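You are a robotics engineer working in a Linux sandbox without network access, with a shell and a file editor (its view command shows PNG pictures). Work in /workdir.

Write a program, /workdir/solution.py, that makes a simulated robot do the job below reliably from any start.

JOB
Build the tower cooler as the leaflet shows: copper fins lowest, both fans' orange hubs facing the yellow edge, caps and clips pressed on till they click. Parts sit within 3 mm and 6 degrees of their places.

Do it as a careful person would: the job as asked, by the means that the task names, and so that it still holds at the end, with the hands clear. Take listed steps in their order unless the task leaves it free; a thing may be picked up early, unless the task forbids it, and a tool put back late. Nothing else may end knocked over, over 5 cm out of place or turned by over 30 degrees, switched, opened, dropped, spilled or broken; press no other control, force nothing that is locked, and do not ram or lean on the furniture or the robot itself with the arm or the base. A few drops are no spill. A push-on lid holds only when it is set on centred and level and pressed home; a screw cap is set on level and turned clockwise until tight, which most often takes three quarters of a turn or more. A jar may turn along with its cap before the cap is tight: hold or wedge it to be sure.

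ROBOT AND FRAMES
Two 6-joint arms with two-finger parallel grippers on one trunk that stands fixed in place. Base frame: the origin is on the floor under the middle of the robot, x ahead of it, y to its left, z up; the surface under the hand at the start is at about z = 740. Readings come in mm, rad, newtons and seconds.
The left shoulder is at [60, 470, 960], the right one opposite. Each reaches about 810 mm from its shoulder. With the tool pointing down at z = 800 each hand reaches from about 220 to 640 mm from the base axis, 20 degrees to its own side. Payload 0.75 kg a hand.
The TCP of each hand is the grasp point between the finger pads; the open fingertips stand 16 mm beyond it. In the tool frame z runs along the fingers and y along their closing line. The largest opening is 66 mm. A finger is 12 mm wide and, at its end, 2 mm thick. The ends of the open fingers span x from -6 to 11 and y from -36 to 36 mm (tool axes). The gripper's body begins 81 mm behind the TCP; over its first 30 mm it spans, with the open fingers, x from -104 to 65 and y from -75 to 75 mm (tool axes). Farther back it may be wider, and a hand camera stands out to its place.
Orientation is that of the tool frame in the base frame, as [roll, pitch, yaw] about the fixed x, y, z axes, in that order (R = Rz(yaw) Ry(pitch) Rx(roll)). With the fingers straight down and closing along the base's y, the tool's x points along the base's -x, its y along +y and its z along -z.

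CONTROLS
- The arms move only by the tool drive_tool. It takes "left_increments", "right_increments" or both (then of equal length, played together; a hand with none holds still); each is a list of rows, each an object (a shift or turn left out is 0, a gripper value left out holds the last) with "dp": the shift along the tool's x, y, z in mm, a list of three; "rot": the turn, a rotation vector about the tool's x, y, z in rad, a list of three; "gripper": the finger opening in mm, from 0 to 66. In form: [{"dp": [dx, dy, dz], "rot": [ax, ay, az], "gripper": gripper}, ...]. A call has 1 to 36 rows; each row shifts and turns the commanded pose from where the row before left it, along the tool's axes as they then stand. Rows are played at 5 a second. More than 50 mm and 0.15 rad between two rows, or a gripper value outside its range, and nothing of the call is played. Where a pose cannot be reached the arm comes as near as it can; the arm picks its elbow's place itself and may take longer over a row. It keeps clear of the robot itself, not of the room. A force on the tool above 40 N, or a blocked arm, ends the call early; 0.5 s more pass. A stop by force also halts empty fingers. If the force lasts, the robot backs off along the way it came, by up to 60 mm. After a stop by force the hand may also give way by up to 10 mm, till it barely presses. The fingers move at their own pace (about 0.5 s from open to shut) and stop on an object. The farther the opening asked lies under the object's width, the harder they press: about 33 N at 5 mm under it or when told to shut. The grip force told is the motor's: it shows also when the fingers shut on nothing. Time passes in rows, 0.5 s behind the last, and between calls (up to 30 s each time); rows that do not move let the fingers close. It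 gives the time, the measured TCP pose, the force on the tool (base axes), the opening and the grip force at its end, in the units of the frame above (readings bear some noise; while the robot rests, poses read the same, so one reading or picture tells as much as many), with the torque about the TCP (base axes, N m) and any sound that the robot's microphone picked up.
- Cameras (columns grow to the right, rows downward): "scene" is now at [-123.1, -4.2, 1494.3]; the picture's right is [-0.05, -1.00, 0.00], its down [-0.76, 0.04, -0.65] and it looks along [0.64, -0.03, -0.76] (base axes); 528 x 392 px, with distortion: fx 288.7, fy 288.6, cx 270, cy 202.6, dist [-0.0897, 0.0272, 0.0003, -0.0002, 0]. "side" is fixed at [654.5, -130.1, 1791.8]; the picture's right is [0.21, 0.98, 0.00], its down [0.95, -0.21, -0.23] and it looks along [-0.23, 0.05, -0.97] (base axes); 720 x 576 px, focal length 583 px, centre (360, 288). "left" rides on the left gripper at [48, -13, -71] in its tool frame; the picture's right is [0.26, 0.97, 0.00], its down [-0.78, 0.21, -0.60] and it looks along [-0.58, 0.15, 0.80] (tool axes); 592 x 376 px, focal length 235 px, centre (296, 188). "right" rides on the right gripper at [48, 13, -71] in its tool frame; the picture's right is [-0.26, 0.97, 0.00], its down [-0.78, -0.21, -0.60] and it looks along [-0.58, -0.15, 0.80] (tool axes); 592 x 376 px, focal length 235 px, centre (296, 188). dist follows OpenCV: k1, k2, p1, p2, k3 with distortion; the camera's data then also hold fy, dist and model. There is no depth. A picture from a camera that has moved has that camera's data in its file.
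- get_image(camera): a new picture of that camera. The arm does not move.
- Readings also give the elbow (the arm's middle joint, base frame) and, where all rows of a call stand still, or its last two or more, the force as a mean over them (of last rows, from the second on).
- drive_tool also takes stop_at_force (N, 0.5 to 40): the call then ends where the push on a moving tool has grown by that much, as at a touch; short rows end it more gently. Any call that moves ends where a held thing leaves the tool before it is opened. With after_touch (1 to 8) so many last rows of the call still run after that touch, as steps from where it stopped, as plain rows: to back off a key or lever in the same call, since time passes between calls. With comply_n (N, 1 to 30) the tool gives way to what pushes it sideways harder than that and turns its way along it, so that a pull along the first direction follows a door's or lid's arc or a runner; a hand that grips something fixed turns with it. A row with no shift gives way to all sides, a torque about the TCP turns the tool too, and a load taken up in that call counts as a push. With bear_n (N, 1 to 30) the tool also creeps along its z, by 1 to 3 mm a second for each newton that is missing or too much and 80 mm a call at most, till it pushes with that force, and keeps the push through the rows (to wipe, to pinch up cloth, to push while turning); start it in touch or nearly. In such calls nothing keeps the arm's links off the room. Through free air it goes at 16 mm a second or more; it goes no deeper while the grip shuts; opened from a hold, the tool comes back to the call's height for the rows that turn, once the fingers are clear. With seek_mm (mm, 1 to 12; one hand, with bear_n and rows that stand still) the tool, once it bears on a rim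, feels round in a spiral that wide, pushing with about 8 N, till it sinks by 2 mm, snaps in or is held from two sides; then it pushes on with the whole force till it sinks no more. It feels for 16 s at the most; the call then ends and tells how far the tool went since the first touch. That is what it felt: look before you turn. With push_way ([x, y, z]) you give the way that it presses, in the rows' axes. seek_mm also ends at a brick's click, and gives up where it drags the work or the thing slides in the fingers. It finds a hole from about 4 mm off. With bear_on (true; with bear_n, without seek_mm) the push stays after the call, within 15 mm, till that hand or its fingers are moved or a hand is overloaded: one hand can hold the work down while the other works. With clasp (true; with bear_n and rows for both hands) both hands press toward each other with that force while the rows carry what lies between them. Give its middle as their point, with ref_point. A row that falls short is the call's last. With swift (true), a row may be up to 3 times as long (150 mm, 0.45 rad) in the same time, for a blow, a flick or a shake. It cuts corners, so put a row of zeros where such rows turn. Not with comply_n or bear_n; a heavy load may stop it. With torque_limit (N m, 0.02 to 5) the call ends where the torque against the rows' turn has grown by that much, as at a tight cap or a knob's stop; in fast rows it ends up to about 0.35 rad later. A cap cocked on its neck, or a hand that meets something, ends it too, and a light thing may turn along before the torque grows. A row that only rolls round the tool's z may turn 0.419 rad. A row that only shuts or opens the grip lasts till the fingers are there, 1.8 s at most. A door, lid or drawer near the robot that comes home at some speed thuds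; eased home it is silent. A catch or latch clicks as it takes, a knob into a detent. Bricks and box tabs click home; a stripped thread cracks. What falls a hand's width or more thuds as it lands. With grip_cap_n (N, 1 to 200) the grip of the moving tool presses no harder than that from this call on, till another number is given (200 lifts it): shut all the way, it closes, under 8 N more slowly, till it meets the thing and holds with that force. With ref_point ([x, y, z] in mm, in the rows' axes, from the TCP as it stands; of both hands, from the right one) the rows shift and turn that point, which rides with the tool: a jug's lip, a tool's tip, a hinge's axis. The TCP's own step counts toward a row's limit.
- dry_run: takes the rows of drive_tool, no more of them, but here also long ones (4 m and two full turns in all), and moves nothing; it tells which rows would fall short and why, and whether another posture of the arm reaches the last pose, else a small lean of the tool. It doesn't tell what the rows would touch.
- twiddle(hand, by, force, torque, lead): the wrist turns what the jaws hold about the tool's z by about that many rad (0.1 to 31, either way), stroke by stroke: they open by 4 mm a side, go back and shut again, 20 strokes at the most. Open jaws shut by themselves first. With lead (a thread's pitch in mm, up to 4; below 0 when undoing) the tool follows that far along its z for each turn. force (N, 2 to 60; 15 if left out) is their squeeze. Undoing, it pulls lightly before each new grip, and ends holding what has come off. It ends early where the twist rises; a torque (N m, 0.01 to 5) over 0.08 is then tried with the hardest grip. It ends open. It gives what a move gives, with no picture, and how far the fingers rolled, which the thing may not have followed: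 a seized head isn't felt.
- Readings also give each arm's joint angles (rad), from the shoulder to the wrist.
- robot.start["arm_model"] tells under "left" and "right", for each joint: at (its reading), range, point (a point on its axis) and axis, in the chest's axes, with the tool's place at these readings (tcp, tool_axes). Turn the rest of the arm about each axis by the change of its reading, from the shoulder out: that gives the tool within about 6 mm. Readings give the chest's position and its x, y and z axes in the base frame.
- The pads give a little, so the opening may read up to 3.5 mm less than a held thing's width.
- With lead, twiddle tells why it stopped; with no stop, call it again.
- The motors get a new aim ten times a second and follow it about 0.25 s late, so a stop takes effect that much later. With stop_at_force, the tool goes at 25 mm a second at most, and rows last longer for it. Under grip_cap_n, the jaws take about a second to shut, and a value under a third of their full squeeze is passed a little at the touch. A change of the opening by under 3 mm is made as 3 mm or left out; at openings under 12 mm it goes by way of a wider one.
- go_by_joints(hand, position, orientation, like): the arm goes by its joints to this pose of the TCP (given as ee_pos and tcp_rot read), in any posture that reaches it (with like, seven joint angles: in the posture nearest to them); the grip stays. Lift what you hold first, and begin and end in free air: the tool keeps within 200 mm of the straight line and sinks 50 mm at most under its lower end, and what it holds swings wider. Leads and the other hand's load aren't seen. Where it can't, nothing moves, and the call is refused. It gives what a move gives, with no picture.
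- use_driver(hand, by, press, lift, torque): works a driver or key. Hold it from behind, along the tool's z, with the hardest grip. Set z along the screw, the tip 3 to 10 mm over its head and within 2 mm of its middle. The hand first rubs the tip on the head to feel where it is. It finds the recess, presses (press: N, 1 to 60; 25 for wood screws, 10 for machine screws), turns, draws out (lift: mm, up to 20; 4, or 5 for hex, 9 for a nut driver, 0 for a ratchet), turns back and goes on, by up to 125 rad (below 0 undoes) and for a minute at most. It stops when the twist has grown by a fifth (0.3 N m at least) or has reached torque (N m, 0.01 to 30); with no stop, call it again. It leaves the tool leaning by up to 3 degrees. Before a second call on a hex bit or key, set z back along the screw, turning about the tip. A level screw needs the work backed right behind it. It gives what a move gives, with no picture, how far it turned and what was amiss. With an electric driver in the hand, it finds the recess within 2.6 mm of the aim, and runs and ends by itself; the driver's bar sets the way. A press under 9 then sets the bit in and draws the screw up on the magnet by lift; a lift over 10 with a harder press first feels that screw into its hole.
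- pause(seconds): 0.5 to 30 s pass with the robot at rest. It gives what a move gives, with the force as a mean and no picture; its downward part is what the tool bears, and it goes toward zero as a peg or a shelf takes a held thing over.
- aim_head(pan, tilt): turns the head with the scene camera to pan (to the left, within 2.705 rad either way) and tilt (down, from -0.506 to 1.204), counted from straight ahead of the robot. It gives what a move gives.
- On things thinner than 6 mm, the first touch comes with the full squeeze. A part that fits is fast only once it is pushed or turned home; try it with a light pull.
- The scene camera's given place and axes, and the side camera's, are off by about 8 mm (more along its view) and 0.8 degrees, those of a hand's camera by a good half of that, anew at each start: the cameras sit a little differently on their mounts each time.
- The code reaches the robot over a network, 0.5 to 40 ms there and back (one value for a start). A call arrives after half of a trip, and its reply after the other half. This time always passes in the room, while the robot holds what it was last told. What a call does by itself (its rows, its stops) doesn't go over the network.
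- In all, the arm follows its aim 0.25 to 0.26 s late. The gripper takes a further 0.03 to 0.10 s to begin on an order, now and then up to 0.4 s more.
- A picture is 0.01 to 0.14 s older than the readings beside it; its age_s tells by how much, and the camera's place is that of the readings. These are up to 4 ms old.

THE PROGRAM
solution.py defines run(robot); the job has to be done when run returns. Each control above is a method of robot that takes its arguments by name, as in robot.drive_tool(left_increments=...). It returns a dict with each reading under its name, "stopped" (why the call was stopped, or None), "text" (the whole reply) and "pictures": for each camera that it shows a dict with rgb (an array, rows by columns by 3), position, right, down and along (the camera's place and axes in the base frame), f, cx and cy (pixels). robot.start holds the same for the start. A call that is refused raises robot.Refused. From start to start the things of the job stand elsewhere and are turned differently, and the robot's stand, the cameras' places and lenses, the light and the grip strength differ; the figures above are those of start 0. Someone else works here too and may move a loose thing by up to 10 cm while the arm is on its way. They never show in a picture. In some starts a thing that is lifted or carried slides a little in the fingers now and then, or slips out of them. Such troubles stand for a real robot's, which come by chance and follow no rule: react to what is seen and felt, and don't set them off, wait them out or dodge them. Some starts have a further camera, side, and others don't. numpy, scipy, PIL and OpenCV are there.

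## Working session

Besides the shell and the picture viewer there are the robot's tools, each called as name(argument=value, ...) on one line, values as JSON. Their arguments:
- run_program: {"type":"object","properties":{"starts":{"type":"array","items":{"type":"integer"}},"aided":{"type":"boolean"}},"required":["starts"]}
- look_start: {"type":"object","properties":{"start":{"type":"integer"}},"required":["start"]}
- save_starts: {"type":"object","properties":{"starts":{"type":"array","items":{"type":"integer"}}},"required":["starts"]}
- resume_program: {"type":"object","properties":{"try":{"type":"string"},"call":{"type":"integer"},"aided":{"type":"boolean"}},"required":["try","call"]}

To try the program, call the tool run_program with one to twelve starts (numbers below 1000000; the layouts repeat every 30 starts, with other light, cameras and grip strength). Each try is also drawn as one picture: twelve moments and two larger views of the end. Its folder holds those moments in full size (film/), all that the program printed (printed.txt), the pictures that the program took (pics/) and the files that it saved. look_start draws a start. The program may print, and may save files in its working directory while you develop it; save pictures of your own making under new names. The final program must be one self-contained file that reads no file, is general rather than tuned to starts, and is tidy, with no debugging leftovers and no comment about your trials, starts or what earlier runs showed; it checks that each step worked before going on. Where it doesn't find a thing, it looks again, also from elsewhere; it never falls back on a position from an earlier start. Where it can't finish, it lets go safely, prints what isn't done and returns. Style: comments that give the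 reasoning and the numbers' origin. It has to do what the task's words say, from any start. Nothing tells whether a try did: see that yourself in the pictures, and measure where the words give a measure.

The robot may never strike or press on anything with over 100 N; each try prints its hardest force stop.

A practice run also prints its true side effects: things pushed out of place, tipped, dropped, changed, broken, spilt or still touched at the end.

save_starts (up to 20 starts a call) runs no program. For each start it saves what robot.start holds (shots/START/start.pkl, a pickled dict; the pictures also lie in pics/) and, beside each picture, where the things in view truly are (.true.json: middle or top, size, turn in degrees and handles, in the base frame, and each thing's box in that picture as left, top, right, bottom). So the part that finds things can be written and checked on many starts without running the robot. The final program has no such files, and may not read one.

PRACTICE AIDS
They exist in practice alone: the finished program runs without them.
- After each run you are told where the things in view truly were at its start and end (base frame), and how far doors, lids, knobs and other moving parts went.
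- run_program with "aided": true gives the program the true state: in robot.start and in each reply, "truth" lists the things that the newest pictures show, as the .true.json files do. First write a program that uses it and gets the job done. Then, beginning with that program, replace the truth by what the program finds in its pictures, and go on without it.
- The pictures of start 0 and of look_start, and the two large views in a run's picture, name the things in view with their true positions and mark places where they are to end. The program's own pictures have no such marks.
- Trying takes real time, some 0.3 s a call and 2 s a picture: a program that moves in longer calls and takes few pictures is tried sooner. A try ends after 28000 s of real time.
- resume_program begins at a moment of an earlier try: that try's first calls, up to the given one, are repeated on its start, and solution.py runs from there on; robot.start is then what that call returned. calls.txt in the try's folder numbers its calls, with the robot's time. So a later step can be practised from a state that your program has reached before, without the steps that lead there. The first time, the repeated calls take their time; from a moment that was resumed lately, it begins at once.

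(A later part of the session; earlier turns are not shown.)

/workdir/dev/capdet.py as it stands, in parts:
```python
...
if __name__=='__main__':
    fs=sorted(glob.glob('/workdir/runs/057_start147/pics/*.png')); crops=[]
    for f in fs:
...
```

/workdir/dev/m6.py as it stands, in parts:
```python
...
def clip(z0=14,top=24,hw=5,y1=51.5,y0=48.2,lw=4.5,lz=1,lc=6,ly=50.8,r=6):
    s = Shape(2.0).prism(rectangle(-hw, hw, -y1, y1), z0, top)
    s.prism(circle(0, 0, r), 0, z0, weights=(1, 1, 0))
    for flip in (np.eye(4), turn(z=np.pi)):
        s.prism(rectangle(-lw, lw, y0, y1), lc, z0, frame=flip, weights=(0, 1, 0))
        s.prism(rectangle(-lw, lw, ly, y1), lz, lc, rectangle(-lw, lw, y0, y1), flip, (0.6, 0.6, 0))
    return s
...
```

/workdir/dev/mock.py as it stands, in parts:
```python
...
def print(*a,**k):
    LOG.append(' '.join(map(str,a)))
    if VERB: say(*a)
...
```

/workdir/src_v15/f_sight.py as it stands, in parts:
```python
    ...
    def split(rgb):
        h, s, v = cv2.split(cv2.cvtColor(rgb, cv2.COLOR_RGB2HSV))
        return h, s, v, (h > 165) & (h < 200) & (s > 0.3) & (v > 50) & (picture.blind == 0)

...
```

run_program(starts=[312,313,314,315,316,317,318,319,320,321,322,323])

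```text
start 312: the program ran to its end; ended at 1109 s after 755 calls; force stops 0; side effects: none; picture: runs/074_start312/film.png
truly, at the start (base frame, mm): cooler core middle [512.0, 32.0, 796.0], turned -87.0 degrees; fan cradle middle [435.0, -129.0, 751.0], turned -152.0 degrees; copper fin pack middle [430.0, 188.0, 759.0], turned -102.0 degrees; copper fin pack middle [525.0, 279.0, 759.0], turned -102.0 degrees; aluminium fin pack middle [378.0, 309.0, 759.0], turned -102.0 degrees; aluminium fin pack middle [503.0, 173.0, 759.0], turned -102.0 degrees; aluminium fin pack middle [356.0, 203.0, 759.0], turned -102.0 degrees; aluminium fin pack middle [451.0, 294.0, 759.0], turned -102.0 degrees; top cover middle [593.0, -112.0, 744.0], turned 144.0 degrees; cooler fan middle [671.0, -270.0, 780.0], turned -99.0 degrees; cooler fan middle [612.0, -255.0, 780.0], turned -109.0 degrees; pipe cap middle [345.0, -85.0, 746.0], turned -128.0 degrees; pipe cap middle [310.0, -163.0, 746.0], turned 82.0 degrees; pipe cap middle [719.0, -320.0, 746.0], turned 22.0 degrees; pipe cap middle [338.0, -214.0, 746.0], turned 100.0 degrees; fan clip middle [628.0, -166.0, 746.0], turned 109.0 degrees
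truly, at the end (base frame, mm): cooler core middle [349.0, 13.0, 796.0], turned -94.0 degrees; fan cradle middle [349.0, 13.0, 779.0], turned -94.0 degrees; copper fin pack middle [349.0, 12.0, 788.0], turned -93.0 degrees; copper fin pack middle [349.0, 12.0, 797.0], turned -93.0 degrees; aluminium fin pack middle [349.0, 12.0, 822.0], turned -93.0 degrees; aluminium fin pack middle [349.0, 13.0, 814.0], turned -93.0 degrees; aluminium fin pack middle [349.0, 12.0, 805.0], turned -93.0 degrees; aluminium fin pack middle [349.0, 12.0, 830.0], turned -93.0 degrees; top cover middle [349.0, 13.0, 839.0], turned -93.0 degrees; cooler fan middle [314.0, 16.0, 817.0], turned -94.0 degrees; cooler fan middle [384.0, 11.0, 817.0], turned -94.0 degrees; pipe cap middle [362.0, 29.0, 850.0], turned -134.0 degrees; pipe cap middle [336.0, -4.0, 850.0], turned 94.0 degrees; pipe cap middle [360.0, -5.0, 850.0], turned 19.0 degrees; pipe cap middle [338.0, 30.0, 850.0], turned 112.0 degrees; fan clip middle [347.0, -21.0, 856.0], turned 87.0 degrees
The cooler is built.

start 313: the program ran to its end; ended at 1106 s after 731 calls; force stops 0; side effects: none; picture: runs/074_start313/film.png
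truly, at the start (base frame, mm): cooler core middle [434.0, 51.0, 796.0], turned -81.0 degrees; fan cradle middle [575.0, 3.0, 751.0], turned 1.0 degrees; copper fin pack middle [382.0, 219.0, 759.0], turned -91.0 degrees; copper fin pack middle [458.0, 326.0, 759.0], turned -91.0 degrees; aluminium fin pack middle [308.0, 328.0, 759.0], turned -91.0 degrees; aluminium fin pack middle [457.0, 218.0, 759.0], turned -91.0 degrees; aluminium fin pack middle [307.0, 220.0, 759.0], turned -91.0 degrees; aluminium fin pack middle [383.0, 327.0, 759.0], turned -91.0 degrees; top cover middle [278.0, 108.0, 744.0], turned -169.0 degrees; cooler fan middle [461.0, -95.0, 780.0], turned 57.0 degrees; cooler fan middle [584.0, -325.0, 780.0], turned 76.0 degrees; pipe cap middle [254.0, -264.0, 746.0], turned -22.0 degrees; pipe cap middle [286.0, -262.0, 746.0], turned -131.0 degrees; pipe cap middle [326.0, 51.0, 746.0], turned -102.0 degrees; pipe cap middle [352.0, -295.0, 754.0], turned -93.0 degrees; fan clip middle [335.0, -104.0, 746.0], turned 154.0 degrees
truly, at the end (base frame, mm): cooler core middle [328.0, 15.0, 796.0], turned -83.0 degrees; fan cradle middle [328.0, 14.0, 779.0], turned -83.0 degrees; copper fin pack middle [328.0, 14.0, 788.0], turned -83.0 degrees; copper fin pack middle [328.0, 14.0, 797.0], turned -83.0 degrees; aluminium fin pack middle [328.0, 15.0, 822.0], turned -83.0 degrees; aluminium fin pack middle [328.0, 14.0, 814.0], turned -82.0 degrees; aluminium fin pack middle [328.0, 15.0, 805.0], turned -82.0 degrees; aluminium fin pack middle [328.0, 14.0, 830.0], turned -82.0 degrees; top cover middle [328.0, 15.0, 839.0], turned 98.0 degrees; cooler fan middle [362.0, 18.0, 817.0], turned -83.0 degrees; cooler fan middle [293.0, 10.0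, 817.0], turned -83.0 degrees; pipe cap middle [314.0, 30.0, 850.0], turned -1.0 degrees; pipe cap middle [338.0, 33.0, 850.0], turned -167.0 degrees; pipe cap middle [342.0, -1.0, 850.0], turned -142.0 degrees; pipe cap middle [318.0, -4.0, 850.0], turned -46.0 degrees; fan clip middle [332.0, -19.0, 856.0], turned -82.0 degrees
Once more, as the right arm cannot reach a pose.
Once more, as the left arm stopped in row 5 (left hand): the held thing left the tool.
Once more, as the left arm stopped in row 5 (left hand): the held thing left the tool.
The cooler is built.

start 314: the program ran to its end; ended at 1289 s after 872 calls; force stops 0; side effects: none; picture: runs/074_start314/film.png
truly, at the start (base frame, mm): cooler core middle [479.0, -60.0, 796.0], turned -89.0 degrees; fan cradle middle [370.0, -244.0, 751.0], turned 29.0 degrees; copper fin pack middle [402.0, 97.0, 759.0], turned -101.0 degrees; copper fin pack middle [497.0, 188.0, 759.0], turned -101.0 degrees; aluminium fin pack middle [350.0, 218.0, 759.0], turned -101.0 degrees; aluminium fin pack middle [475.0, 83.0, 759.0], turned -101.0 degrees; aluminium fin pack middle [328.0, 112.0, 759.0], turned -101.0 degrees; aluminium fin pack middle [423.0, 203.0, 759.0], turned -101.0 degrees; top cover middle [313.0, -35.0, 744.0], turned 124.0 degrees; cooler fan middle [587.0, -104.0, 780.0], turned -104.0 degrees; cooler fan middle [522.0, -262.0, 780.0], turned -16.0 degrees; pipe cap middle [672.0, -418.0, 746.0], turned 54.0 degrees; pipe cap middle [545.0, -212.0, 746.0], turned -113.0 degrees; pipe cap middle [652.0, -472.0, 746.0], turned -84.0 degrees; pipe cap middle [587.0, -366.0, 746.0], turned 35.0 degrees; fan clip middle [365.0, -394.0, 752.0], turned 169.0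 degrees
truly, at the end (base frame, mm): cooler core middle [363.0, -33.0, 796.0], turned -89.0 degrees; fan cradle middle [364.0, -33.0, 779.0], turned 91.0 degrees; copper fin pack middle [364.0, -33.0, 788.0], turned -89.0 degrees; copper fin pack middle [364.0, -33.0, 797.0], turned -89.0 degrees; aluminium fin pack middle [364.0, -33.0, 830.0], turned -89.0 degrees; aluminium fin pack middle [364.0, -33.0, 814.0], turned -89.0 degrees; aluminium fin pack middle [364.0, -33.0, 805.0], turned -89.0 degrees; aluminium fin pack middle [364.0, -33.0, 822.0], turned -89.0 degrees; top cover middle [364.0, -32.0, 839.0], turned 91.0 degrees; cooler fan middle [399.0, -32.0, 817.0], turned -89.0 degrees; cooler fan middle [329.0, -33.0, 817.0], turned -88.0 degrees; pipe cap middle [376.0, -49.0, 850.0], turned 116.0 degrees; pipe cap middle [352.0, -50.0, 850.0], turned -110.0 degrees; pipe cap middle [375.0, -15.0, 850.0], turned -2.0 degrees; pipe cap middle [351.0, -16.0, 850.0], turned 80.0 degrees; fan clip middle [364.0, -67.0, 856.0], turned -89.0 degrees
Once more, as the core is not where it was.
Once more, as the left arm stopped in row 9 (left hand): the held thing left the tool.
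Once more, as the right arm stopped in row 4 (right hand): the held thing left the tool.
The cooler is built.

start 315: the program ran to its end; ended at 1037 s after 698 calls; force stops 0; side effects: none; picture: runs/074_start315/film.png
truly, at the start (base frame, mm): cooler core middle [422.0, 77.0, 796.0], turned 71.0 degrees; fan cradle middle [308.0, -63.0, 751.0], turned -89.0 degrees; copper fin pack middle [482.0, 262.0, 759.0], turned -73.0 degrees; copper fin pack middle [522.0, 387.0, 759.0], turned -73.0 degrees; aluminium fin pack middle [379.0, 342.0, 759.0], turned -73.0 degrees; aluminium fin pack middle [554.0, 284.0, 759.0], turned -73.0 degrees; aluminium fin pack middle [411.0, 239.0, 759.0], turned -73.0 degrees; aluminium fin pack middle [450.0, 365.0, 759.0], turned -73.0 degrees; top cover middle [508.0, -119.0, 744.0], turned -117.0 degrees; cooler fan middle [558.0, 34.0, 780.0], turned 64.0 degrees; cooler fan middle [517.0, -265.0, 780.0], turned -150.0 degrees; pipe cap middle [323.0, -134.0, 746.0], turned 82.0 degrees; pipe cap middle [385.0, -342.0, 746.0], turned 142.0 degrees; pipe cap middle [258.0, -168.0, 746.0], turned -22.0 degrees; pipe cap middle [398.0, -88.0, 746.0], turned 91.0 degrees; fan clip middle [676.0, -191.0, 746.0], turned -157.0 degrees
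truly, at the end (base frame, mm): cooler core middle [331.0, 2.0, 796.0], turned 71.0 degrees; fan cradle middle [331.0, 2.0, 779.0], turned -109.0 degrees; copper fin pack middle [331.0, 2.0, 788.0], turned -109.0 degrees; copper fin pack middle [331.0, 2.0, 797.0], turned -109.0 degrees; aluminium fin pack middle [331.0, 2.0, 814.0], turned -109.0 degrees; aluminium fin pack middle [331.0, 2.0, 822.0], turned -109.0 degrees; aluminium fin pack middle [331.0, 2.0, 805.0], turned -108.0 degrees; aluminium fin pack middle [331.0, 2.0, 830.0], turned -109.0 degrees; top cover middle [331.0, 2.0, 839.0], turned -109.0 degrees; cooler fan middle [298.0, 14.0, 817.0], turned 71.0 degrees; cooler fan middle [365.0, -9.0, 817.0], turned 71.0 degrees; pipe cap middle [348.0, 14.0, 850.0], turned 91.0 degrees; pipe cap middle [325.0, 22.0, 850.0], turned 156.0 degrees; pipe cap middle [337.0, -18.0, 850.0], turned -25.0 degrees; pipe cap middle [314.0, -11.0, 850.0], turned 55.0 degrees; fan clip middle [342.0, 34.0, 856.0], turned 72.0 degrees
Once more, as the cap lies otherwise than it seemed.
Once more, as the cap is not where it was.
The cooler is built.

start 316: the program ran to its end; ended at 855 s after 569 calls; force stops 0; side effects: none; picture: runs/074_start316/film.png
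truly, at the start (base frame, mm): cooler core middle [365.0, -26.0, 796.0], turned 139.0 degrees; fan cradle middle [328.0, -188.0, 751.0], turned 11.0 degrees; copper fin pack middle [464.0, 168.0, 759.0], turned -81.0 degrees; copper fin pack middle [520.0, 287.0, 759.0], turned -81.0 degrees; aluminium fin pack middle [372.0, 263.0, 759.0], turned -81.0 degrees; aluminium fin pack middle [538.0, 180.0, 759.0], turned -81.0 degrees; aluminium fin pack middle [390.0, 156.0, 759.0], turned -81.0 degrees; aluminium fin pack middle [446.0, 275.0, 759.0], turned -81.0 degrees; top cover middle [454.0, -160.0, 744.0], turned -178.0 degrees; cooler fan middle [552.0, -277.0, 780.0], turned -43.0 degrees; cooler fan middle [537.0, 56.0, 780.0], turned -23.0 degrees; pipe cap middle [608.0, -162.0, 746.0], turned -162.0 degrees; pipe cap middle [535.0, -387.0, 746.0], turned 173.0 degrees; pipe cap middle [559.0, -192.0, 746.0], turned -54.0 degrees; pipe cap middle [319.0, -342.0, 754.0], turned 65.0 degrees; fan clip middle [395.0, -340.0, 754.0], turned -79.0 degrees
truly, at the end (base frame, mm): cooler core middle [310.0, -4.0, 796.0], turned 136.0 degrees; fan cradle middle [310.0, -4.0, 779.0], turned 135.0 degrees; copper fin pack middle [311.0, -4.0, 788.0], turned -45.0 degrees; copper fin pack middle [311.0, -4.0, 797.0], turned -45.0 degrees; aluminium fin pack middle [310.0, -4.0, 814.0], turned -44.0 degrees; aluminium fin pack middle [310.0, -4.0, 822.0], turned -45.0 degrees; aluminium fin pack middle [310.0, -4.0, 805.0], turned -44.0 degrees; aluminium fin pack middle [310.0, -4.0, 830.0], turned -45.0 degrees; top cover middle [310.0, -3.0, 839.0], turned -45.0 degrees; cooler fan middle [335.0, 22.0, 817.0], turned 135.0 degrees; cooler fan middle [285.0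, -28.0, 817.0], turned 135.0 degrees; pipe cap middle [290.0, -1.0, 850.0], turned -133.0 degrees; pipe cap middle [307.0, 17.0, 850.0], turned -138.0 degrees; pipe cap middle [314.0, -24.0, 850.0], turned -20.0 degrees; pipe cap middle [331.0, -7.0, 850.0], turned 97.0 degrees; fan clip middle [335.0, -28.0, 856.0], turned -44.0 degrees
The cooler is built.

start 317: the program ran to its end; ended at 1023 s after 709 calls; force stops 0; side effects: none; picture: runs/074_start317/film.png
truly, at the start (base frame, mm): cooler core middle [500.0, 65.0, 796.0], turned -90.0 degrees; fan cradle middle [449.0, -84.0, 751.0], turned -92.0 degrees; copper fin pack middle [543.0, 245.0, 759.0], turned -97.0 degrees; copper fin pack middle [630.0, 344.0, 759.0], turned -97.0 degrees; aluminium fin pack middle [481.0, 361.0, 759.0], turned -97.0 degrees; aluminium fin pack middle [617.0, 236.0, 759.0], turned -97.0 degrees; aluminium fin pack middle [468.0, 254.0, 759.0], turned -97.0 degrees; aluminium fin pack middle [556.0, 353.0, 759.0], turned -97.0 degrees; top cover middle [614.0, 72.0, 744.0], turned 171.0 degrees; cooler fan middle [447.0, -345.0, 780.0], turned -31.0 degrees; cooler fan middle [370.0, 30.0, 780.0], turned -103.0 degrees; pipe cap middle [555.0, -298.0, 746.0], turned 167.0 degrees; pipe cap middle [599.0, -116.0, 746.0], turned -50.0 degrees; pipe cap middle [399.0, 127.0, 746.0], turned 179.0 degrees; pipe cap middle [617.0, -295.0, 746.0], turned -27.0 degrees; fan clip middle [338.0, -283.0, 749.0], turned 153.0 degrees
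truly, at the end (base frame, mm): cooler core middle [340.0, -7.0, 796.0], turned -86.0 degrees; fan cradle middle [340.0, -7.0, 779.0], turned -86.0 degrees; copper fin pack middle [340.0, -7.0, 788.0], turned -86.0 degrees; copper fin pack middle [340.0, -7.0, 797.0], turned -85.0 degrees; aluminium fin pack middle [340.0, -7.0, 814.0], turned -86.0 degrees; aluminium fin pack middle [340.0, -7.0, 830.0], turned -86.0 degrees; aluminium fin pack middle [340.0, -7.0, 805.0], turned -85.0 degrees; aluminium fin pack middle [340.0, -7.0, 822.0], turned -86.0 degrees; top cover middle [340.0, -8.0, 839.0], turned 94.0 degrees; cooler fan middle [375.0, -4.0, 817.0], turned -86.0 degrees; cooler fan middle [304.0, -10.0, 817.0], turned -86.0 degrees; pipe cap middle [329.0, -25.0, 850.0], turned -109.0 degrees; pipe cap middle [353.0, -23.0, 850.0], turned -26.0 degrees; pipe cap middle [327.0, 9.0, 850.0], turned 173.0 degrees; pipe cap middle [351.0, 11.0, 850.0], turned 12.0 degrees; fan clip middle [337.0, 27.0, 856.0], turned -86.0 degrees
Once more, as the fingers met something beside the aluminium.
Once more, as the cap is not where it was.
The cooler is built.

start 318: the program ran to its end; ended at 973 s after 651 calls; force stops 0; side effects: none; picture: runs/074_start318/film.png
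truly, at the start (base frame, mm): cooler core middle [380.0, 10.0, 796.0], turned 2.0 degrees; fan cradle middle [357.0, -134.0, 751.0], turned 97.0 degrees; copper fin pack middle [502.0, 204.0, 759.0], turned -104.0 degrees; copper fin pack middle [601.0, 291.0, 759.0], turned -104.0 degrees; aluminium fin pack middle [455.0, 327.0, 759.0], turned -104.0 degrees; aluminium fin pack middle [575.0, 186.0, 759.0], turned -104.0 degrees; aluminium fin pack middle [429.0, 222.0, 759.0], turned -104.0 degrees; aluminium fin pack middle [528.0, 309.0, 759.0], turned -104.0 degrees; top cover middle [678.0, -308.0, 744.0], turned 131.0 degrees; cooler fan middle [642.0, -133.0, 780.0], turned -156.0 degrees; cooler fan middle [568.0, -10.0, 780.0], turned -160.0 degrees; pipe cap middle [667.0, -275.0, 754.0], turned 30.0 degrees; pipe cap middle [576.0, -134.0, 746.0], turned -103.0 degrees; pipe cap middle [482.0, -120.0, 746.0], turned -153.0 degrees; pipe cap middle [618.0, 38.0, 746.0], turned -175.0 degrees; fan clip middle [464.0, -379.0, 750.0], turned -59.0 degrees
truly, at the end (base frame, mm): cooler core middle [354.0, -5.0, 796.0], turned 5.0 degrees; fan cradle middle [354.0, -6.0, 779.0], turned 5.0 degrees; copper fin pack middle [354.0, -6.0, 788.0], turned 5.0 degrees; copper fin pack middle [354.0, -6.0, 797.0], turned 5.0 degrees; aluminium fin pack middle [354.0, -6.0, 814.0], turned 5.0 degrees; aluminium fin pack middle [354.0, -6.0, 830.0], turned 5.0 degrees; aluminium fin pack middle [354.0, -6.0, 805.0], turned 5.0 degrees; aluminium fin pack middle [354.0, -5.0, 822.0], turned 5.0 degrees; top cover middle [354.0, -6.0, 839.0], turned -175.0 degrees; cooler fan middle [351.0, 30.0, 817.0], turned 5.0 degrees; cooler fan middle [357.0, -40.0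, 817.0], turned 5.0 degrees; pipe cap middle [372.0, -16.0, 850.0], turned 58.0 degrees; pipe cap middle [336.0, 5.0, 850.0], turned -63.0 degrees; pipe cap middle [338.0, -19.0, 850.0], turned -143.0 degrees; pipe cap middle [370.0, 8.0, 850.0], turned 132.0 degrees; fan clip middle [320.0, -8.0, 856.0], turned 5.0 degrees
The cooler is built.

start 319: the program ran to its end; ended at 882 s after 592 calls; force stops 0; side effects: none; picture: runs/074_start319/film.png
truly, at the start (base frame, mm): cooler core middle [355.0, -71.0, 796.0], turned 32.0 degrees; fan cradle middle [325.0, -247.0, 751.0], turned -89.0 degrees; copper fin pack middle [464.0, 109.0, 759.0], turned -76.0 degrees; copper fin pack middle [510.0, 232.0, 759.0], turned -76.0 degrees; aluminium fin pack middle [365.0, 195.0, 759.0], turned -76.0 degrees; aluminium fin pack middle [537.0, 127.0, 759.0], turned -76.0 degrees; aluminium fin pack middle [392.0, 90.0, 759.0], turned -76.0 degrees; aluminium fin pack middle [438.0, 214.0, 759.0], turned -76.0 degrees; top cover middle [640.0, -406.0, 744.0], turned 21.0 degrees; cooler fan middle [499.0, -229.0, 780.0], turned -130.0 degrees; cooler fan middle [503.0, -107.0, 780.0], turned -153.0 degrees; pipe cap middle [422.0, -444.0, 754.0], turned 42.0 degrees; pipe cap middle [405.0, -209.0, 746.0], turned -111.0 degrees; pipe cap middle [491.0, -433.0, 746.0], turned -60.0 degrees; pipe cap middle [572.0, -66.0, 746.0], turned 26.0 degrees; fan clip middle [488.0, -509.0, 746.0], turned -81.0 degrees
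truly, at the end (base frame, mm): cooler core middle [322.0, -32.0, 796.0], turned 36.0 degrees; fan cradle middle [322.0, -33.0, 779.0], turned -144.0 degrees; copper fin pack middle [322.0, -33.0, 788.0], turned -144.0 degrees; copper fin pack middle [322.0, -33.0, 797.0], turned -144.0 degrees; aluminium fin pack middle [322.0, -33.0, 814.0], turned -144.0 degrees; aluminium fin pack middle [322.0, -33.0, 830.0], turned -144.0 degrees; aluminium fin pack middle [322.0, -33.0, 805.0], turned -144.0 degrees; aluminium fin pack middle [322.0, -33.0, 822.0], turned -144.0 degrees; top cover middle [323.0, -32.0, 839.0], turned 36.0 degrees; cooler fan middle [343.0, -61.0, 817.0], turned 36.0 degrees; cooler fan middle [301.0, -5.0, 817.0], turned 36.0 degrees; pipe cap middle [316.0, -52.0, 850.0], turned 97.0 degrees; pipe cap middle [301.0, -33.0, 850.0], turned -75.0 degrees; pipe cap middle [343.0, -32.0, 850.0], turned -8.0 degrees; pipe cap middle [329.0, -12.0, 850.0], turned 50.0 degrees; fan clip middle [295.0, -52.0, 856.0], turned -144.0 degrees
Once more, as the core is not where it was.
Once more, as the right arm stopped in row 6 (right hand): the held thing left the tool.
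The cooler is built.

start 320: the program ran to its end; ended at 1131 s after 752 calls; force stops 0; side effects: none; picture: runs/074_start320/film.png
truly, at the start (base frame, mm): cooler core middle [518.0, -21.0, 796.0], turned 170.0 degrees; fan cradle middle [532.0, -192.0, 751.0], turned 93.0 degrees; copper fin pack middle [420.0, 160.0, 759.0], turned -111.0 degrees; copper fin pack middle [529.0, 234.0, 759.0], turned -111.0 degrees; aluminium fin pack middle [389.0, 288.0, 759.0], turned -111.0 degrees; aluminium fin pack middle [490.0, 133.0, 759.0], turned -111.0 degrees; aluminium fin pack middle [350.0, 187.0, 759.0], turned -111.0 degrees; aluminium fin pack middle [459.0, 261.0, 759.0], turned -111.0 degrees; top cover middle [361.0, -113.0, 744.0], turned 162.0 degrees; cooler fan middle [585.0, -313.0, 780.0], turned -18.0 degrees; cooler fan middle [581.0, -442.0, 780.0], turned -12.0 degrees; pipe cap middle [465.0, -111.0, 746.0], turned -8.0 degrees; pipe cap middle [676.0, -270.0, 746.0], turned -106.0 degrees; pipe cap middle [344.0, -404.0, 746.0], turned 33.0 degrees; pipe cap middle [464.0, -430.0, 746.0], turned -139.0 degrees; fan clip middle [309.0, -328.0, 746.0], turned -155.0 degrees
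truly, at the end (base frame, mm): cooler core middle [355.0, 3.0, 796.0], turned 158.0 degrees; fan cradle middle [354.0, 3.0, 779.0], turned -22.0 degrees; copper fin pack middle [355.0, 3.0, 788.0], turned -22.0 degrees; copper fin pack middle [355.0, 3.0, 797.0], turned -22.0 degrees; aluminium fin pack middle [354.0, 3.0, 822.0], turned -22.0 degrees; aluminium fin pack middle [354.0, 3.0, 814.0], turned -22.0 degrees; aluminium fin pack middle [355.0, 3.0, 805.0], turned -22.0 degrees; aluminium fin pack middle [355.0, 3.0, 830.0], turned -22.0 degrees; top cover middle [354.0, 3.0, 839.0], turned 158.0 degrees; cooler fan middle [367.0, 35.0, 817.0], turned 158.0 degrees; cooler fan middle [341.0, -30.0, 817.0], turned 158.0 degrees; pipe cap middle [344.0, 20.0, 850.0], turned 11.0 degrees; pipe cap middle [335.0, -2.0, 850.0], turned -31.0 degrees; pipe cap middle [375.0, 8.0, 850.0], turned 82.0 degrees; pipe cap middle [366.0, -15.0, 850.0], turned -76.0 degrees; fan clip middle [323.0, 16.0, 856.0], turned -22.0 degrees
Once more, as the core is not where it was.
The cooler is built.

start 321: the program ran to its end; ended at 998 s after 666 calls; force stops 0; side effects: none; picture: runs/074_start321/film.png
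truly, at the start (base frame, mm): cooler core middle [512.0, 26.0, 796.0], turned -74.0 degrees; fan cradle middle [462.0, -129.0, 751.0], turned 4.0 degrees; copper fin pack middle [508.0, 200.0, 759.0], turned -103.0 degrees; copper fin pack middle [605.0, 289.0, 759.0], turned -103.0 degrees; aluminium fin pack middle [459.0, 322.0, 759.0], turned -103.0 degrees; aluminium fin pack middle [582.0, 184.0, 759.0], turned -103.0 degrees; aluminium fin pack middle [435.0, 217.0, 759.0], turned -103.0 degrees; aluminium fin pack middle [532.0, 306.0, 759.0], turned -103.0 degrees; top cover middle [595.0, -173.0, 744.0], turned -8.0 degrees; cooler fan middle [603.0, -257.0, 780.0], turned 41.0 degrees; cooler fan middle [701.0, -301.0, 780.0], turned -156.0 degrees; pipe cap middle [409.0, -49.0, 746.0], turned -126.0 degrees; pipe cap middle [313.0, -107.0, 746.0], turned -12.0 degrees; pipe cap middle [631.0, -120.0, 746.0], turned 91.0 degrees; pipe cap middle [533.0, -276.0, 746.0], turned -143.0 degrees; fan clip middle [597.0, -387.0, 746.0], turned -165.0 degrees
truly, at the end (base frame, mm): cooler core middle [352.0, -10.0, 796.0], turned -56.0 degrees; fan cradle middle [352.0, -10.0, 779.0], turned 125.0 degrees; copper fin pack middle [352.0, -10.0, 788.0], turned -55.0 degrees; copper fin pack middle [352.0, -10.0, 797.0], turned -55.0 degrees; aluminium fin pack middle [352.0, -10.0, 814.0], turned -55.0 degrees; aluminium fin pack middle [352.0, -10.0, 830.0], turned -55.0 degrees; aluminium fin pack middle [352.0, -10.0, 805.0], turned -55.0 degrees; aluminium fin pack middle [352.0, -10.0, 822.0], turned -55.0 degrees; top cover middle [352.0, -10.0, 839.0], turned 124.0 degrees; cooler fan middle [323.0, -30.0, 817.0], turned -55.0 degrees; cooler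 fan middle [381.0, 10.0, 817.0], turned -56.0 degrees; pipe cap middle [352.0, -31.0, 850.0], turned 163.0 degrees; pipe cap middle [352.0, 11.0, 850.0], turned 25.0 degrees; pipe cap middle [372.0, -18.0, 850.0], turned 113.0 degrees; pipe cap middle [333.0, -3.0, 850.0], turned -92.0 degrees; fan clip middle [371.0, -38.0, 856.0], turned -55.0 degrees
The cooler is built.

start 322: the program ran to its end; ended at 1225 s after 822 calls; force stops 0; side effects: none; picture: runs/074_start322/film.png
truly, at the start (base frame, mm): cooler core middle [537.0, 32.0, 796.0], turned -90.0 degrees; fan cradle middle [476.0, -117.0, 751.0], turned 151.0 degrees; copper fin pack middle [523.0, 202.0, 759.0], turned -95.0 degrees; copper fin pack middle [608.0, 302.0, 759.0], turned -95.0 degrees; aluminium fin pack middle [458.0, 316.0, 759.0], turned -95.0 degrees; aluminium fin pack middle [597.0, 195.0, 759.0], turned -95.0 degrees; aluminium fin pack middle [448.0, 209.0, 759.0], turned -95.0 degrees; aluminium fin pack middle [533.0, 309.0, 759.0], turned -95.0 degrees; top cover middle [602.0, -87.0, 744.0], turned -178.0 degrees; cooler fan middle [430.0, 82.0, 780.0], turned -63.0 degrees; cooler fan middle [634.0, -198.0, 780.0], turned 123.0 degrees; pipe cap middle [462.0, -252.0, 754.0], turned -61.0 degrees; pipe cap middle [446.0, -16.0, 746.0], turned -176.0 degrees; pipe cap middle [370.0, -110.0, 746.0], turned -36.0 degrees; pipe cap middle [593.0, -83.0, 754.0], turned -153.0 degrees; fan clip middle [687.0, -340.0, 746.0], turned -39.0 degrees
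truly, at the end (base frame, mm): cooler core middle [332.0, 9.0, 796.0], turned -72.0 degrees; fan cradle middle [332.0, 9.0, 779.0], turned -72.0 degrees; copper fin pack middle [332.0, 9.0, 788.0], turned -72.0 degrees; copper fin pack middle [332.0, 9.0, 797.0], turned -72.0 degrees; aluminium fin pack middle [332.0, 9.0, 814.0], turned -72.0 degrees; aluminium fin pack middle [332.0, 9.0, 830.0], turned -72.0 degrees; aluminium fin pack middle [332.0, 9.0, 805.0], turned -72.0 degrees; aluminium fin pack middle [332.0, 9.0, 822.0], turned -72.0 degrees; top cover middle [332.0, 9.0, 839.0], turned -72.0 degrees; cooler fan middle [298.0, -2.0, 817.0], turned -72.0 degrees; cooler fan middle [365.0, 20.0, 817.0], turned -72.0 degrees; pipe cap middle [326.0, -11.0, 850.0], turned -31.0 degrees; pipe cap middle [349.0, -4.0, 850.0], turned -161.0 degrees; pipe cap middle [339.0, 29.0, 850.0], turned -155.0 degrees; pipe cap middle [316.0, 21.0, 850.0], turned -136.0 degrees; fan clip middle [343.0, -23.0, 856.0], turned -72.0 degrees
Once more, as the cap is not where it was.
Once more, as the fan had to be turned.
Once more, as the fingers met something beside the fan.
Once more, as the fan is not where it was.
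The cooler is built.

start 323: the program ran to its end; ended at 1233 s after 787 calls; force stops 0; side effects: none; picture: runs/074_start323/film.png
truly, at the start (base frame, mm): cooler core middle [560.0, -25.0, 796.0], turned -1.0 degrees; fan cradle middle [481.0, -173.0, 751.0], turned -17.0 degrees; copper fin pack middle [428.0, 157.0, 759.0], turned -91.0 degrees; copper fin pack middle [504.0, 265.0, 759.0], turned -91.0 degrees; aluminium fin pack middle [354.0, 266.0, 759.0], turned -91.0 degrees; aluminium fin pack middle [503.0, 157.0, 759.0], turned -91.0 degrees; aluminium fin pack middle [353.0, 158.0, 759.0], turned -91.0 degrees; aluminium fin pack middle [429.0, 265.0, 759.0], turned -91.0 degrees; top cover middle [274.0, -138.0, 744.0], turned 54.0 degrees; cooler fan middle [275.0, -287.0, 780.0], turned -116.0 degrees; cooler fan middle [638.0, -430.0, 780.0], turned 133.0 degrees; pipe cap middle [286.0, -421.0, 746.0], turned 154.0 degrees; pipe cap middle [561.0, -271.0, 746.0], turned -43.0 degrees; pipe cap middle [684.0, -337.0, 746.0], turned 0.0 degrees; pipe cap middle [517.0, -404.0, 746.0], turned 32.0 degrees; fan clip middle [393.0, -24.0, 746.0], turned 80.0 degrees
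truly, at the end (base frame, mm): cooler core middle [335.0, -7.0, 796.0], turned 6.0 degrees; fan cradle middle [334.0, -7.0, 779.0], turned 6.0 degrees; copper fin pack middle [335.0, -7.0, 788.0], turned 5.0 degrees; copper fin pack middle [335.0, -7.0, 797.0], turned 6.0 degrees; aluminium fin pack middle [335.0, -7.0, 822.0], turned 6.0 degrees; aluminium fin pack middle [335.0, -7.0, 814.0], turned 6.0 degrees; aluminium fin pack middle [335.0, -7.0, 805.0], turned 6.0 degrees; aluminium fin pack middle [335.0, -7.0, 830.0], turned 6.0 degrees; top cover middle [334.0, -7.0, 839.0], turned 5.0 degrees; cooler fan middle [338.0, -42.0, 817.0], turned 6.0 degrees; cooler fan middle [331.0, 28.0, 817.0], turned 5.0 degrees; pipe cap middle [319.0, -20.0, 850.0], turned -160.0 degrees; pipe cap middle [353.0, -17.0, 850.0], turned 0.0 degrees; pipe cap middle [351.0, 7.0, 850.0], turned 32.0 degrees; pipe cap middle [317.0, 4.0, 850.0], turned 80.0 degrees; fan clip middle [301.0, -10.0, 856.0], turned -174.0 degrees
Once more, as the clip is not where it was.
Once more, as the right arm stopped in row 13 (right hand): the held thing left the tool.
The cooler is built.
```

View /workdir/runs/074_start322/film.png

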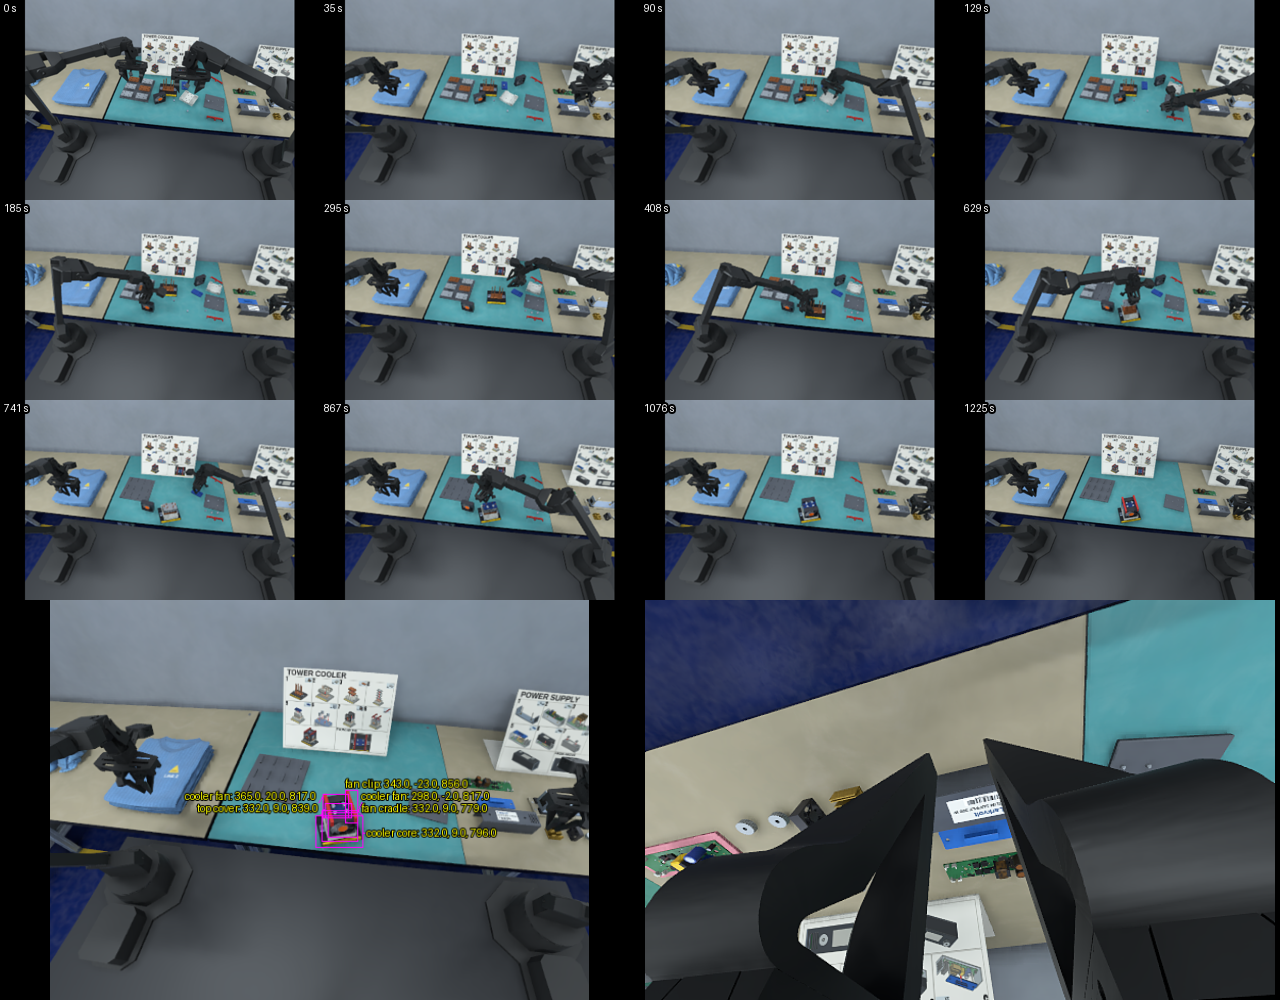

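```bash
cd /workdir && ls runs/074_start322 runs/074_start322/film | head -40; ls runs/074_start322/pics | tail -5; cp solution.py prod_v3.py
```

```text
runs/074_start322:
calls.txt
film
film.png
pics
printed.txt
solution.py

runs/074_start322/film:
00_0s.png
01_35s.png
02_90s.png
03_129s.png
04_185s.png
05_295s.png
06_408s.png
07_629s.png
08_741s.png
09_867s.png
10_1076s.png
11_1225s.png
854_left.png
864_left.json
864_left.png
867_left.json
867_left.png
```

```bash
cd /workdir && cat > dev/sheet.py <<'E'
import sys,glob,os,cv2,numpy as np
run=sys.argv[1]
tiles=[]
for d in sorted(glob.glob('runs/%s_start*'%run)):
    ps=sorted(glob.glob(d+'/pics/*.png'),key=lambda p:int(os.path.basename(p).split('_')[0]))
    ps=[p for p in ps if 'left' in p or 'right' in p]
    im=cv2.imread(ps[-1])
    b,g,r=[im[...,i].astype(int) for i in range(3)]
    m=(r>90)&(r>2*g)&(r>1.7*b)
    ys,xs=np.nonzero(m)
    cx,cy=(int(np.median(xs)),int(np.median(ys))) if len(xs) else (296,188)
    x0=int(np.clip(cx-100,0,im.shape[1]-200));y0=int(np.clip(cy-75,0,im.shape[0]-160))
    t=cv2.resize(im[y0:y0+160,x0:x0+200],None,fx=2,fy=2,interpolation=cv2.INTER_CUBIC)
    cv2.putText(t,d.split('start')[-1],(5,20),0,0.7,(0,255,255),2)
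    tiles.append(t)
while len(tiles)%4: tiles.append(np.zeros_like(tiles[0]))
cv2.imwrite('sheet_%s.png'%run,np.vstack([np.hstack(tiles[i:i+4]) for i in range(0,len(tiles),4)]))
E
python dev/sheet.py 074; for d in runs/074_start*; do echo $d $(grep -c -i click $d/calls.txt); done; tail -5 runs/074_start322/calls.txt | cut -c1-200
```

```text
runs/074_start312 0
runs/074_start313 0
runs/074_start314 0
runs/074_start315 0
runs/074_start316 0
runs/074_start317 0
runs/074_start318 0
runs/074_start319 0
runs/074_start320 0
runs/074_start321 0
runs/074_start322 0
runs/074_start323 0
818 1216.4 s drive_tool
819 1217.3 s drive_tool
820 1218.9 s drive_tool
821 1220.4 s drive_tool
822 1224.9 s drive_tool
```

View /workdir/sheet_074.png

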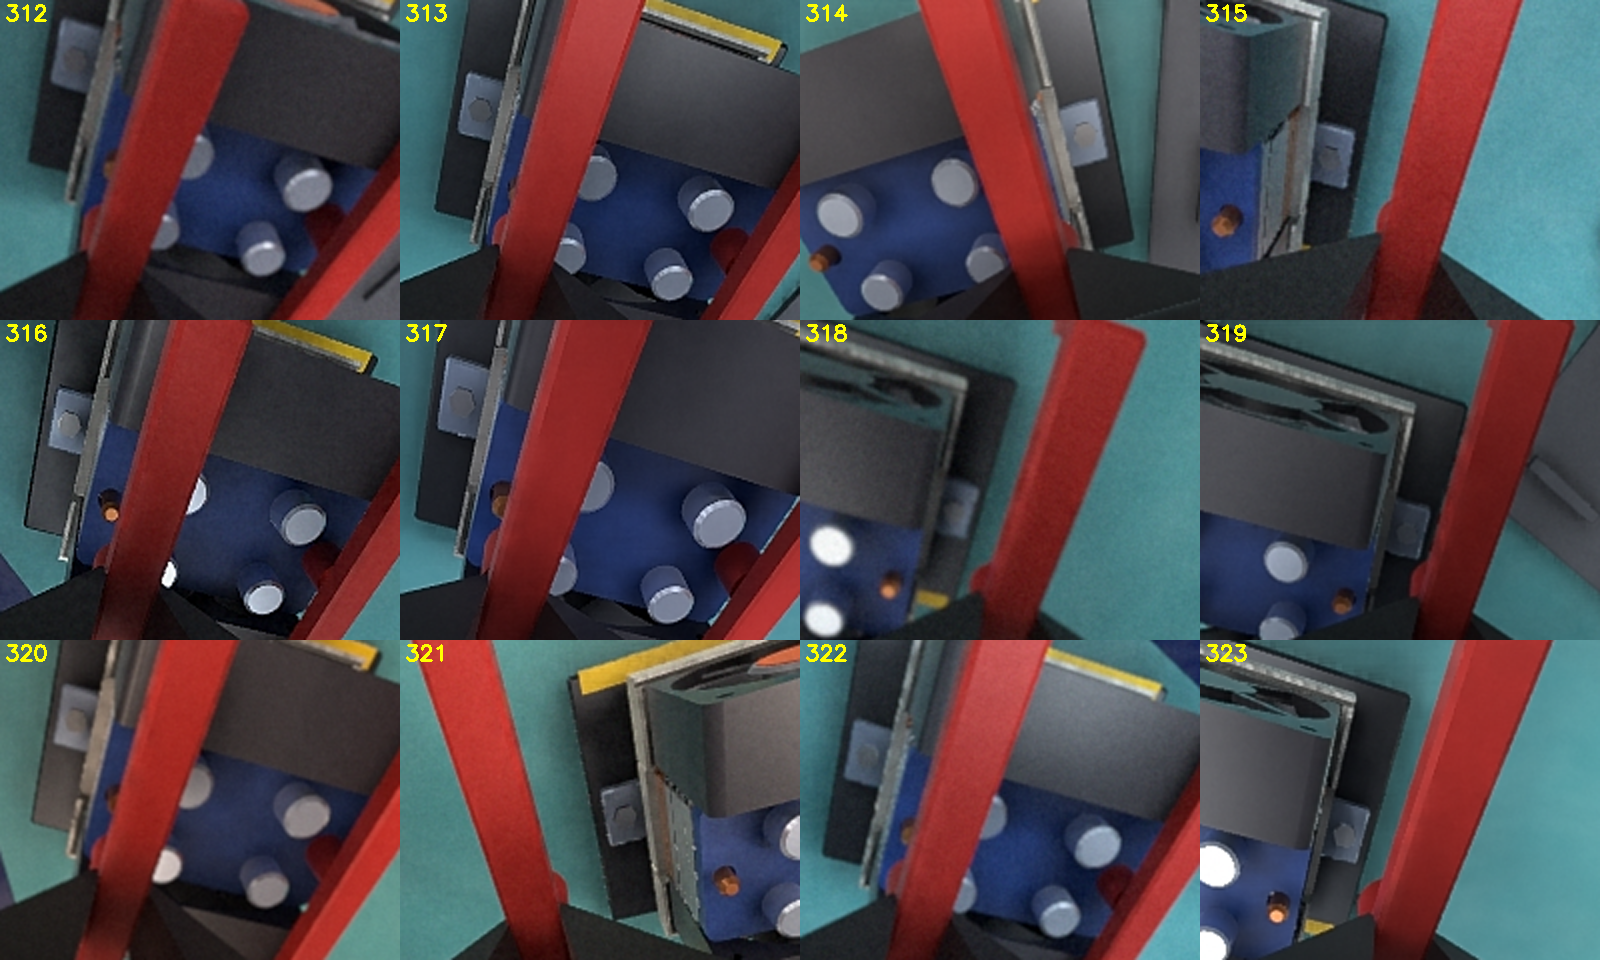

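```bash
cd /workdir && cat > dev/sheet.py <<'E'
import sys,glob,os,cv2,numpy as np
run=sys.argv[1]
tiles=[]
for d in sorted(glob.glob('runs/%s_start*'%run)):
    im=cv2.imread(sorted(glob.glob(d+'/film/*.png'))[-1])
    b,g,r=[im[...,i].astype(int) for i in range(3)]
    m=(r>70)&(r>2*g)&(r>1.7*b)
    h,w=m.shape
    m[:int(h*.42)]=0; m[:, :int(w*.33)]=0; m[:,int(w*.7):]=0
    ys,xs=np.nonzero(m)
    cx,cy=(int(np.median(xs)),int(np.median(ys))) if len(xs) else (w//2,h//2)
    x0=int(np.clip(cx-40,0,w-80));y0=int(np.clip(cy-28,0,h-70))
    t=cv2.resize(im[y0:y0+70,x0:x0+80],None,fx=4.5,fy=4.5,interpolation=cv2.INTER_CUBIC)
    cv2.putText(t,d.split('start')[-1],(5,20),0,0.7,(0,255,255),2)
    tiles.append(t)
print(im.shape)
while len(tiles)%4: tiles.append(np.zeros_like(tiles[0]))
cv2.imwrite('sheet_%s.png'%run,np.vstack([np.hstack(tiles[i:i+4]) for i in range(0,len(tiles),4)]))
E
python dev/sheet.py 074; grep -n -i "click" solution.py | cut -c1-170
```

```text
(400, 640, 3)
601:        self.clicked = False    # whether a click was heard since this was last cleared
613:        self.clicked |= bool(re.search("heard:.*(snap|click)", reply["text"]))
2643:        """Push straight down over pose T with each force in turn, until there is a click."""
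2645:            if arm.clicked or abs(arm.reply[arm.side + "_force"][2]) > 33:      # the robot stops itself at 40 N
2656:        arm.clicked = False
2663:            if self.works_down(arm, T, 3, 1.5, 3.5) or self.height_over(arm, T) < 5 or arm.clicked or arm.load.kind == "clip":
2665:                if arm.clicked or self.height_over(arm, T) < 4:
2700:        """Press on a cap or a clip until it has clicked or proves fast; whether it does."""
2703:                if not arm.clicked:
2705:                if arm.clicked or self.tug(arm, seat):
2707:        return arm.clicked
2787:        on = (kind in ("cap", "clip") and arm.clicked) or self.is_on(arm, part, seat, felt)
2793:            raise Trouble("the %s does not click" % kind)
```

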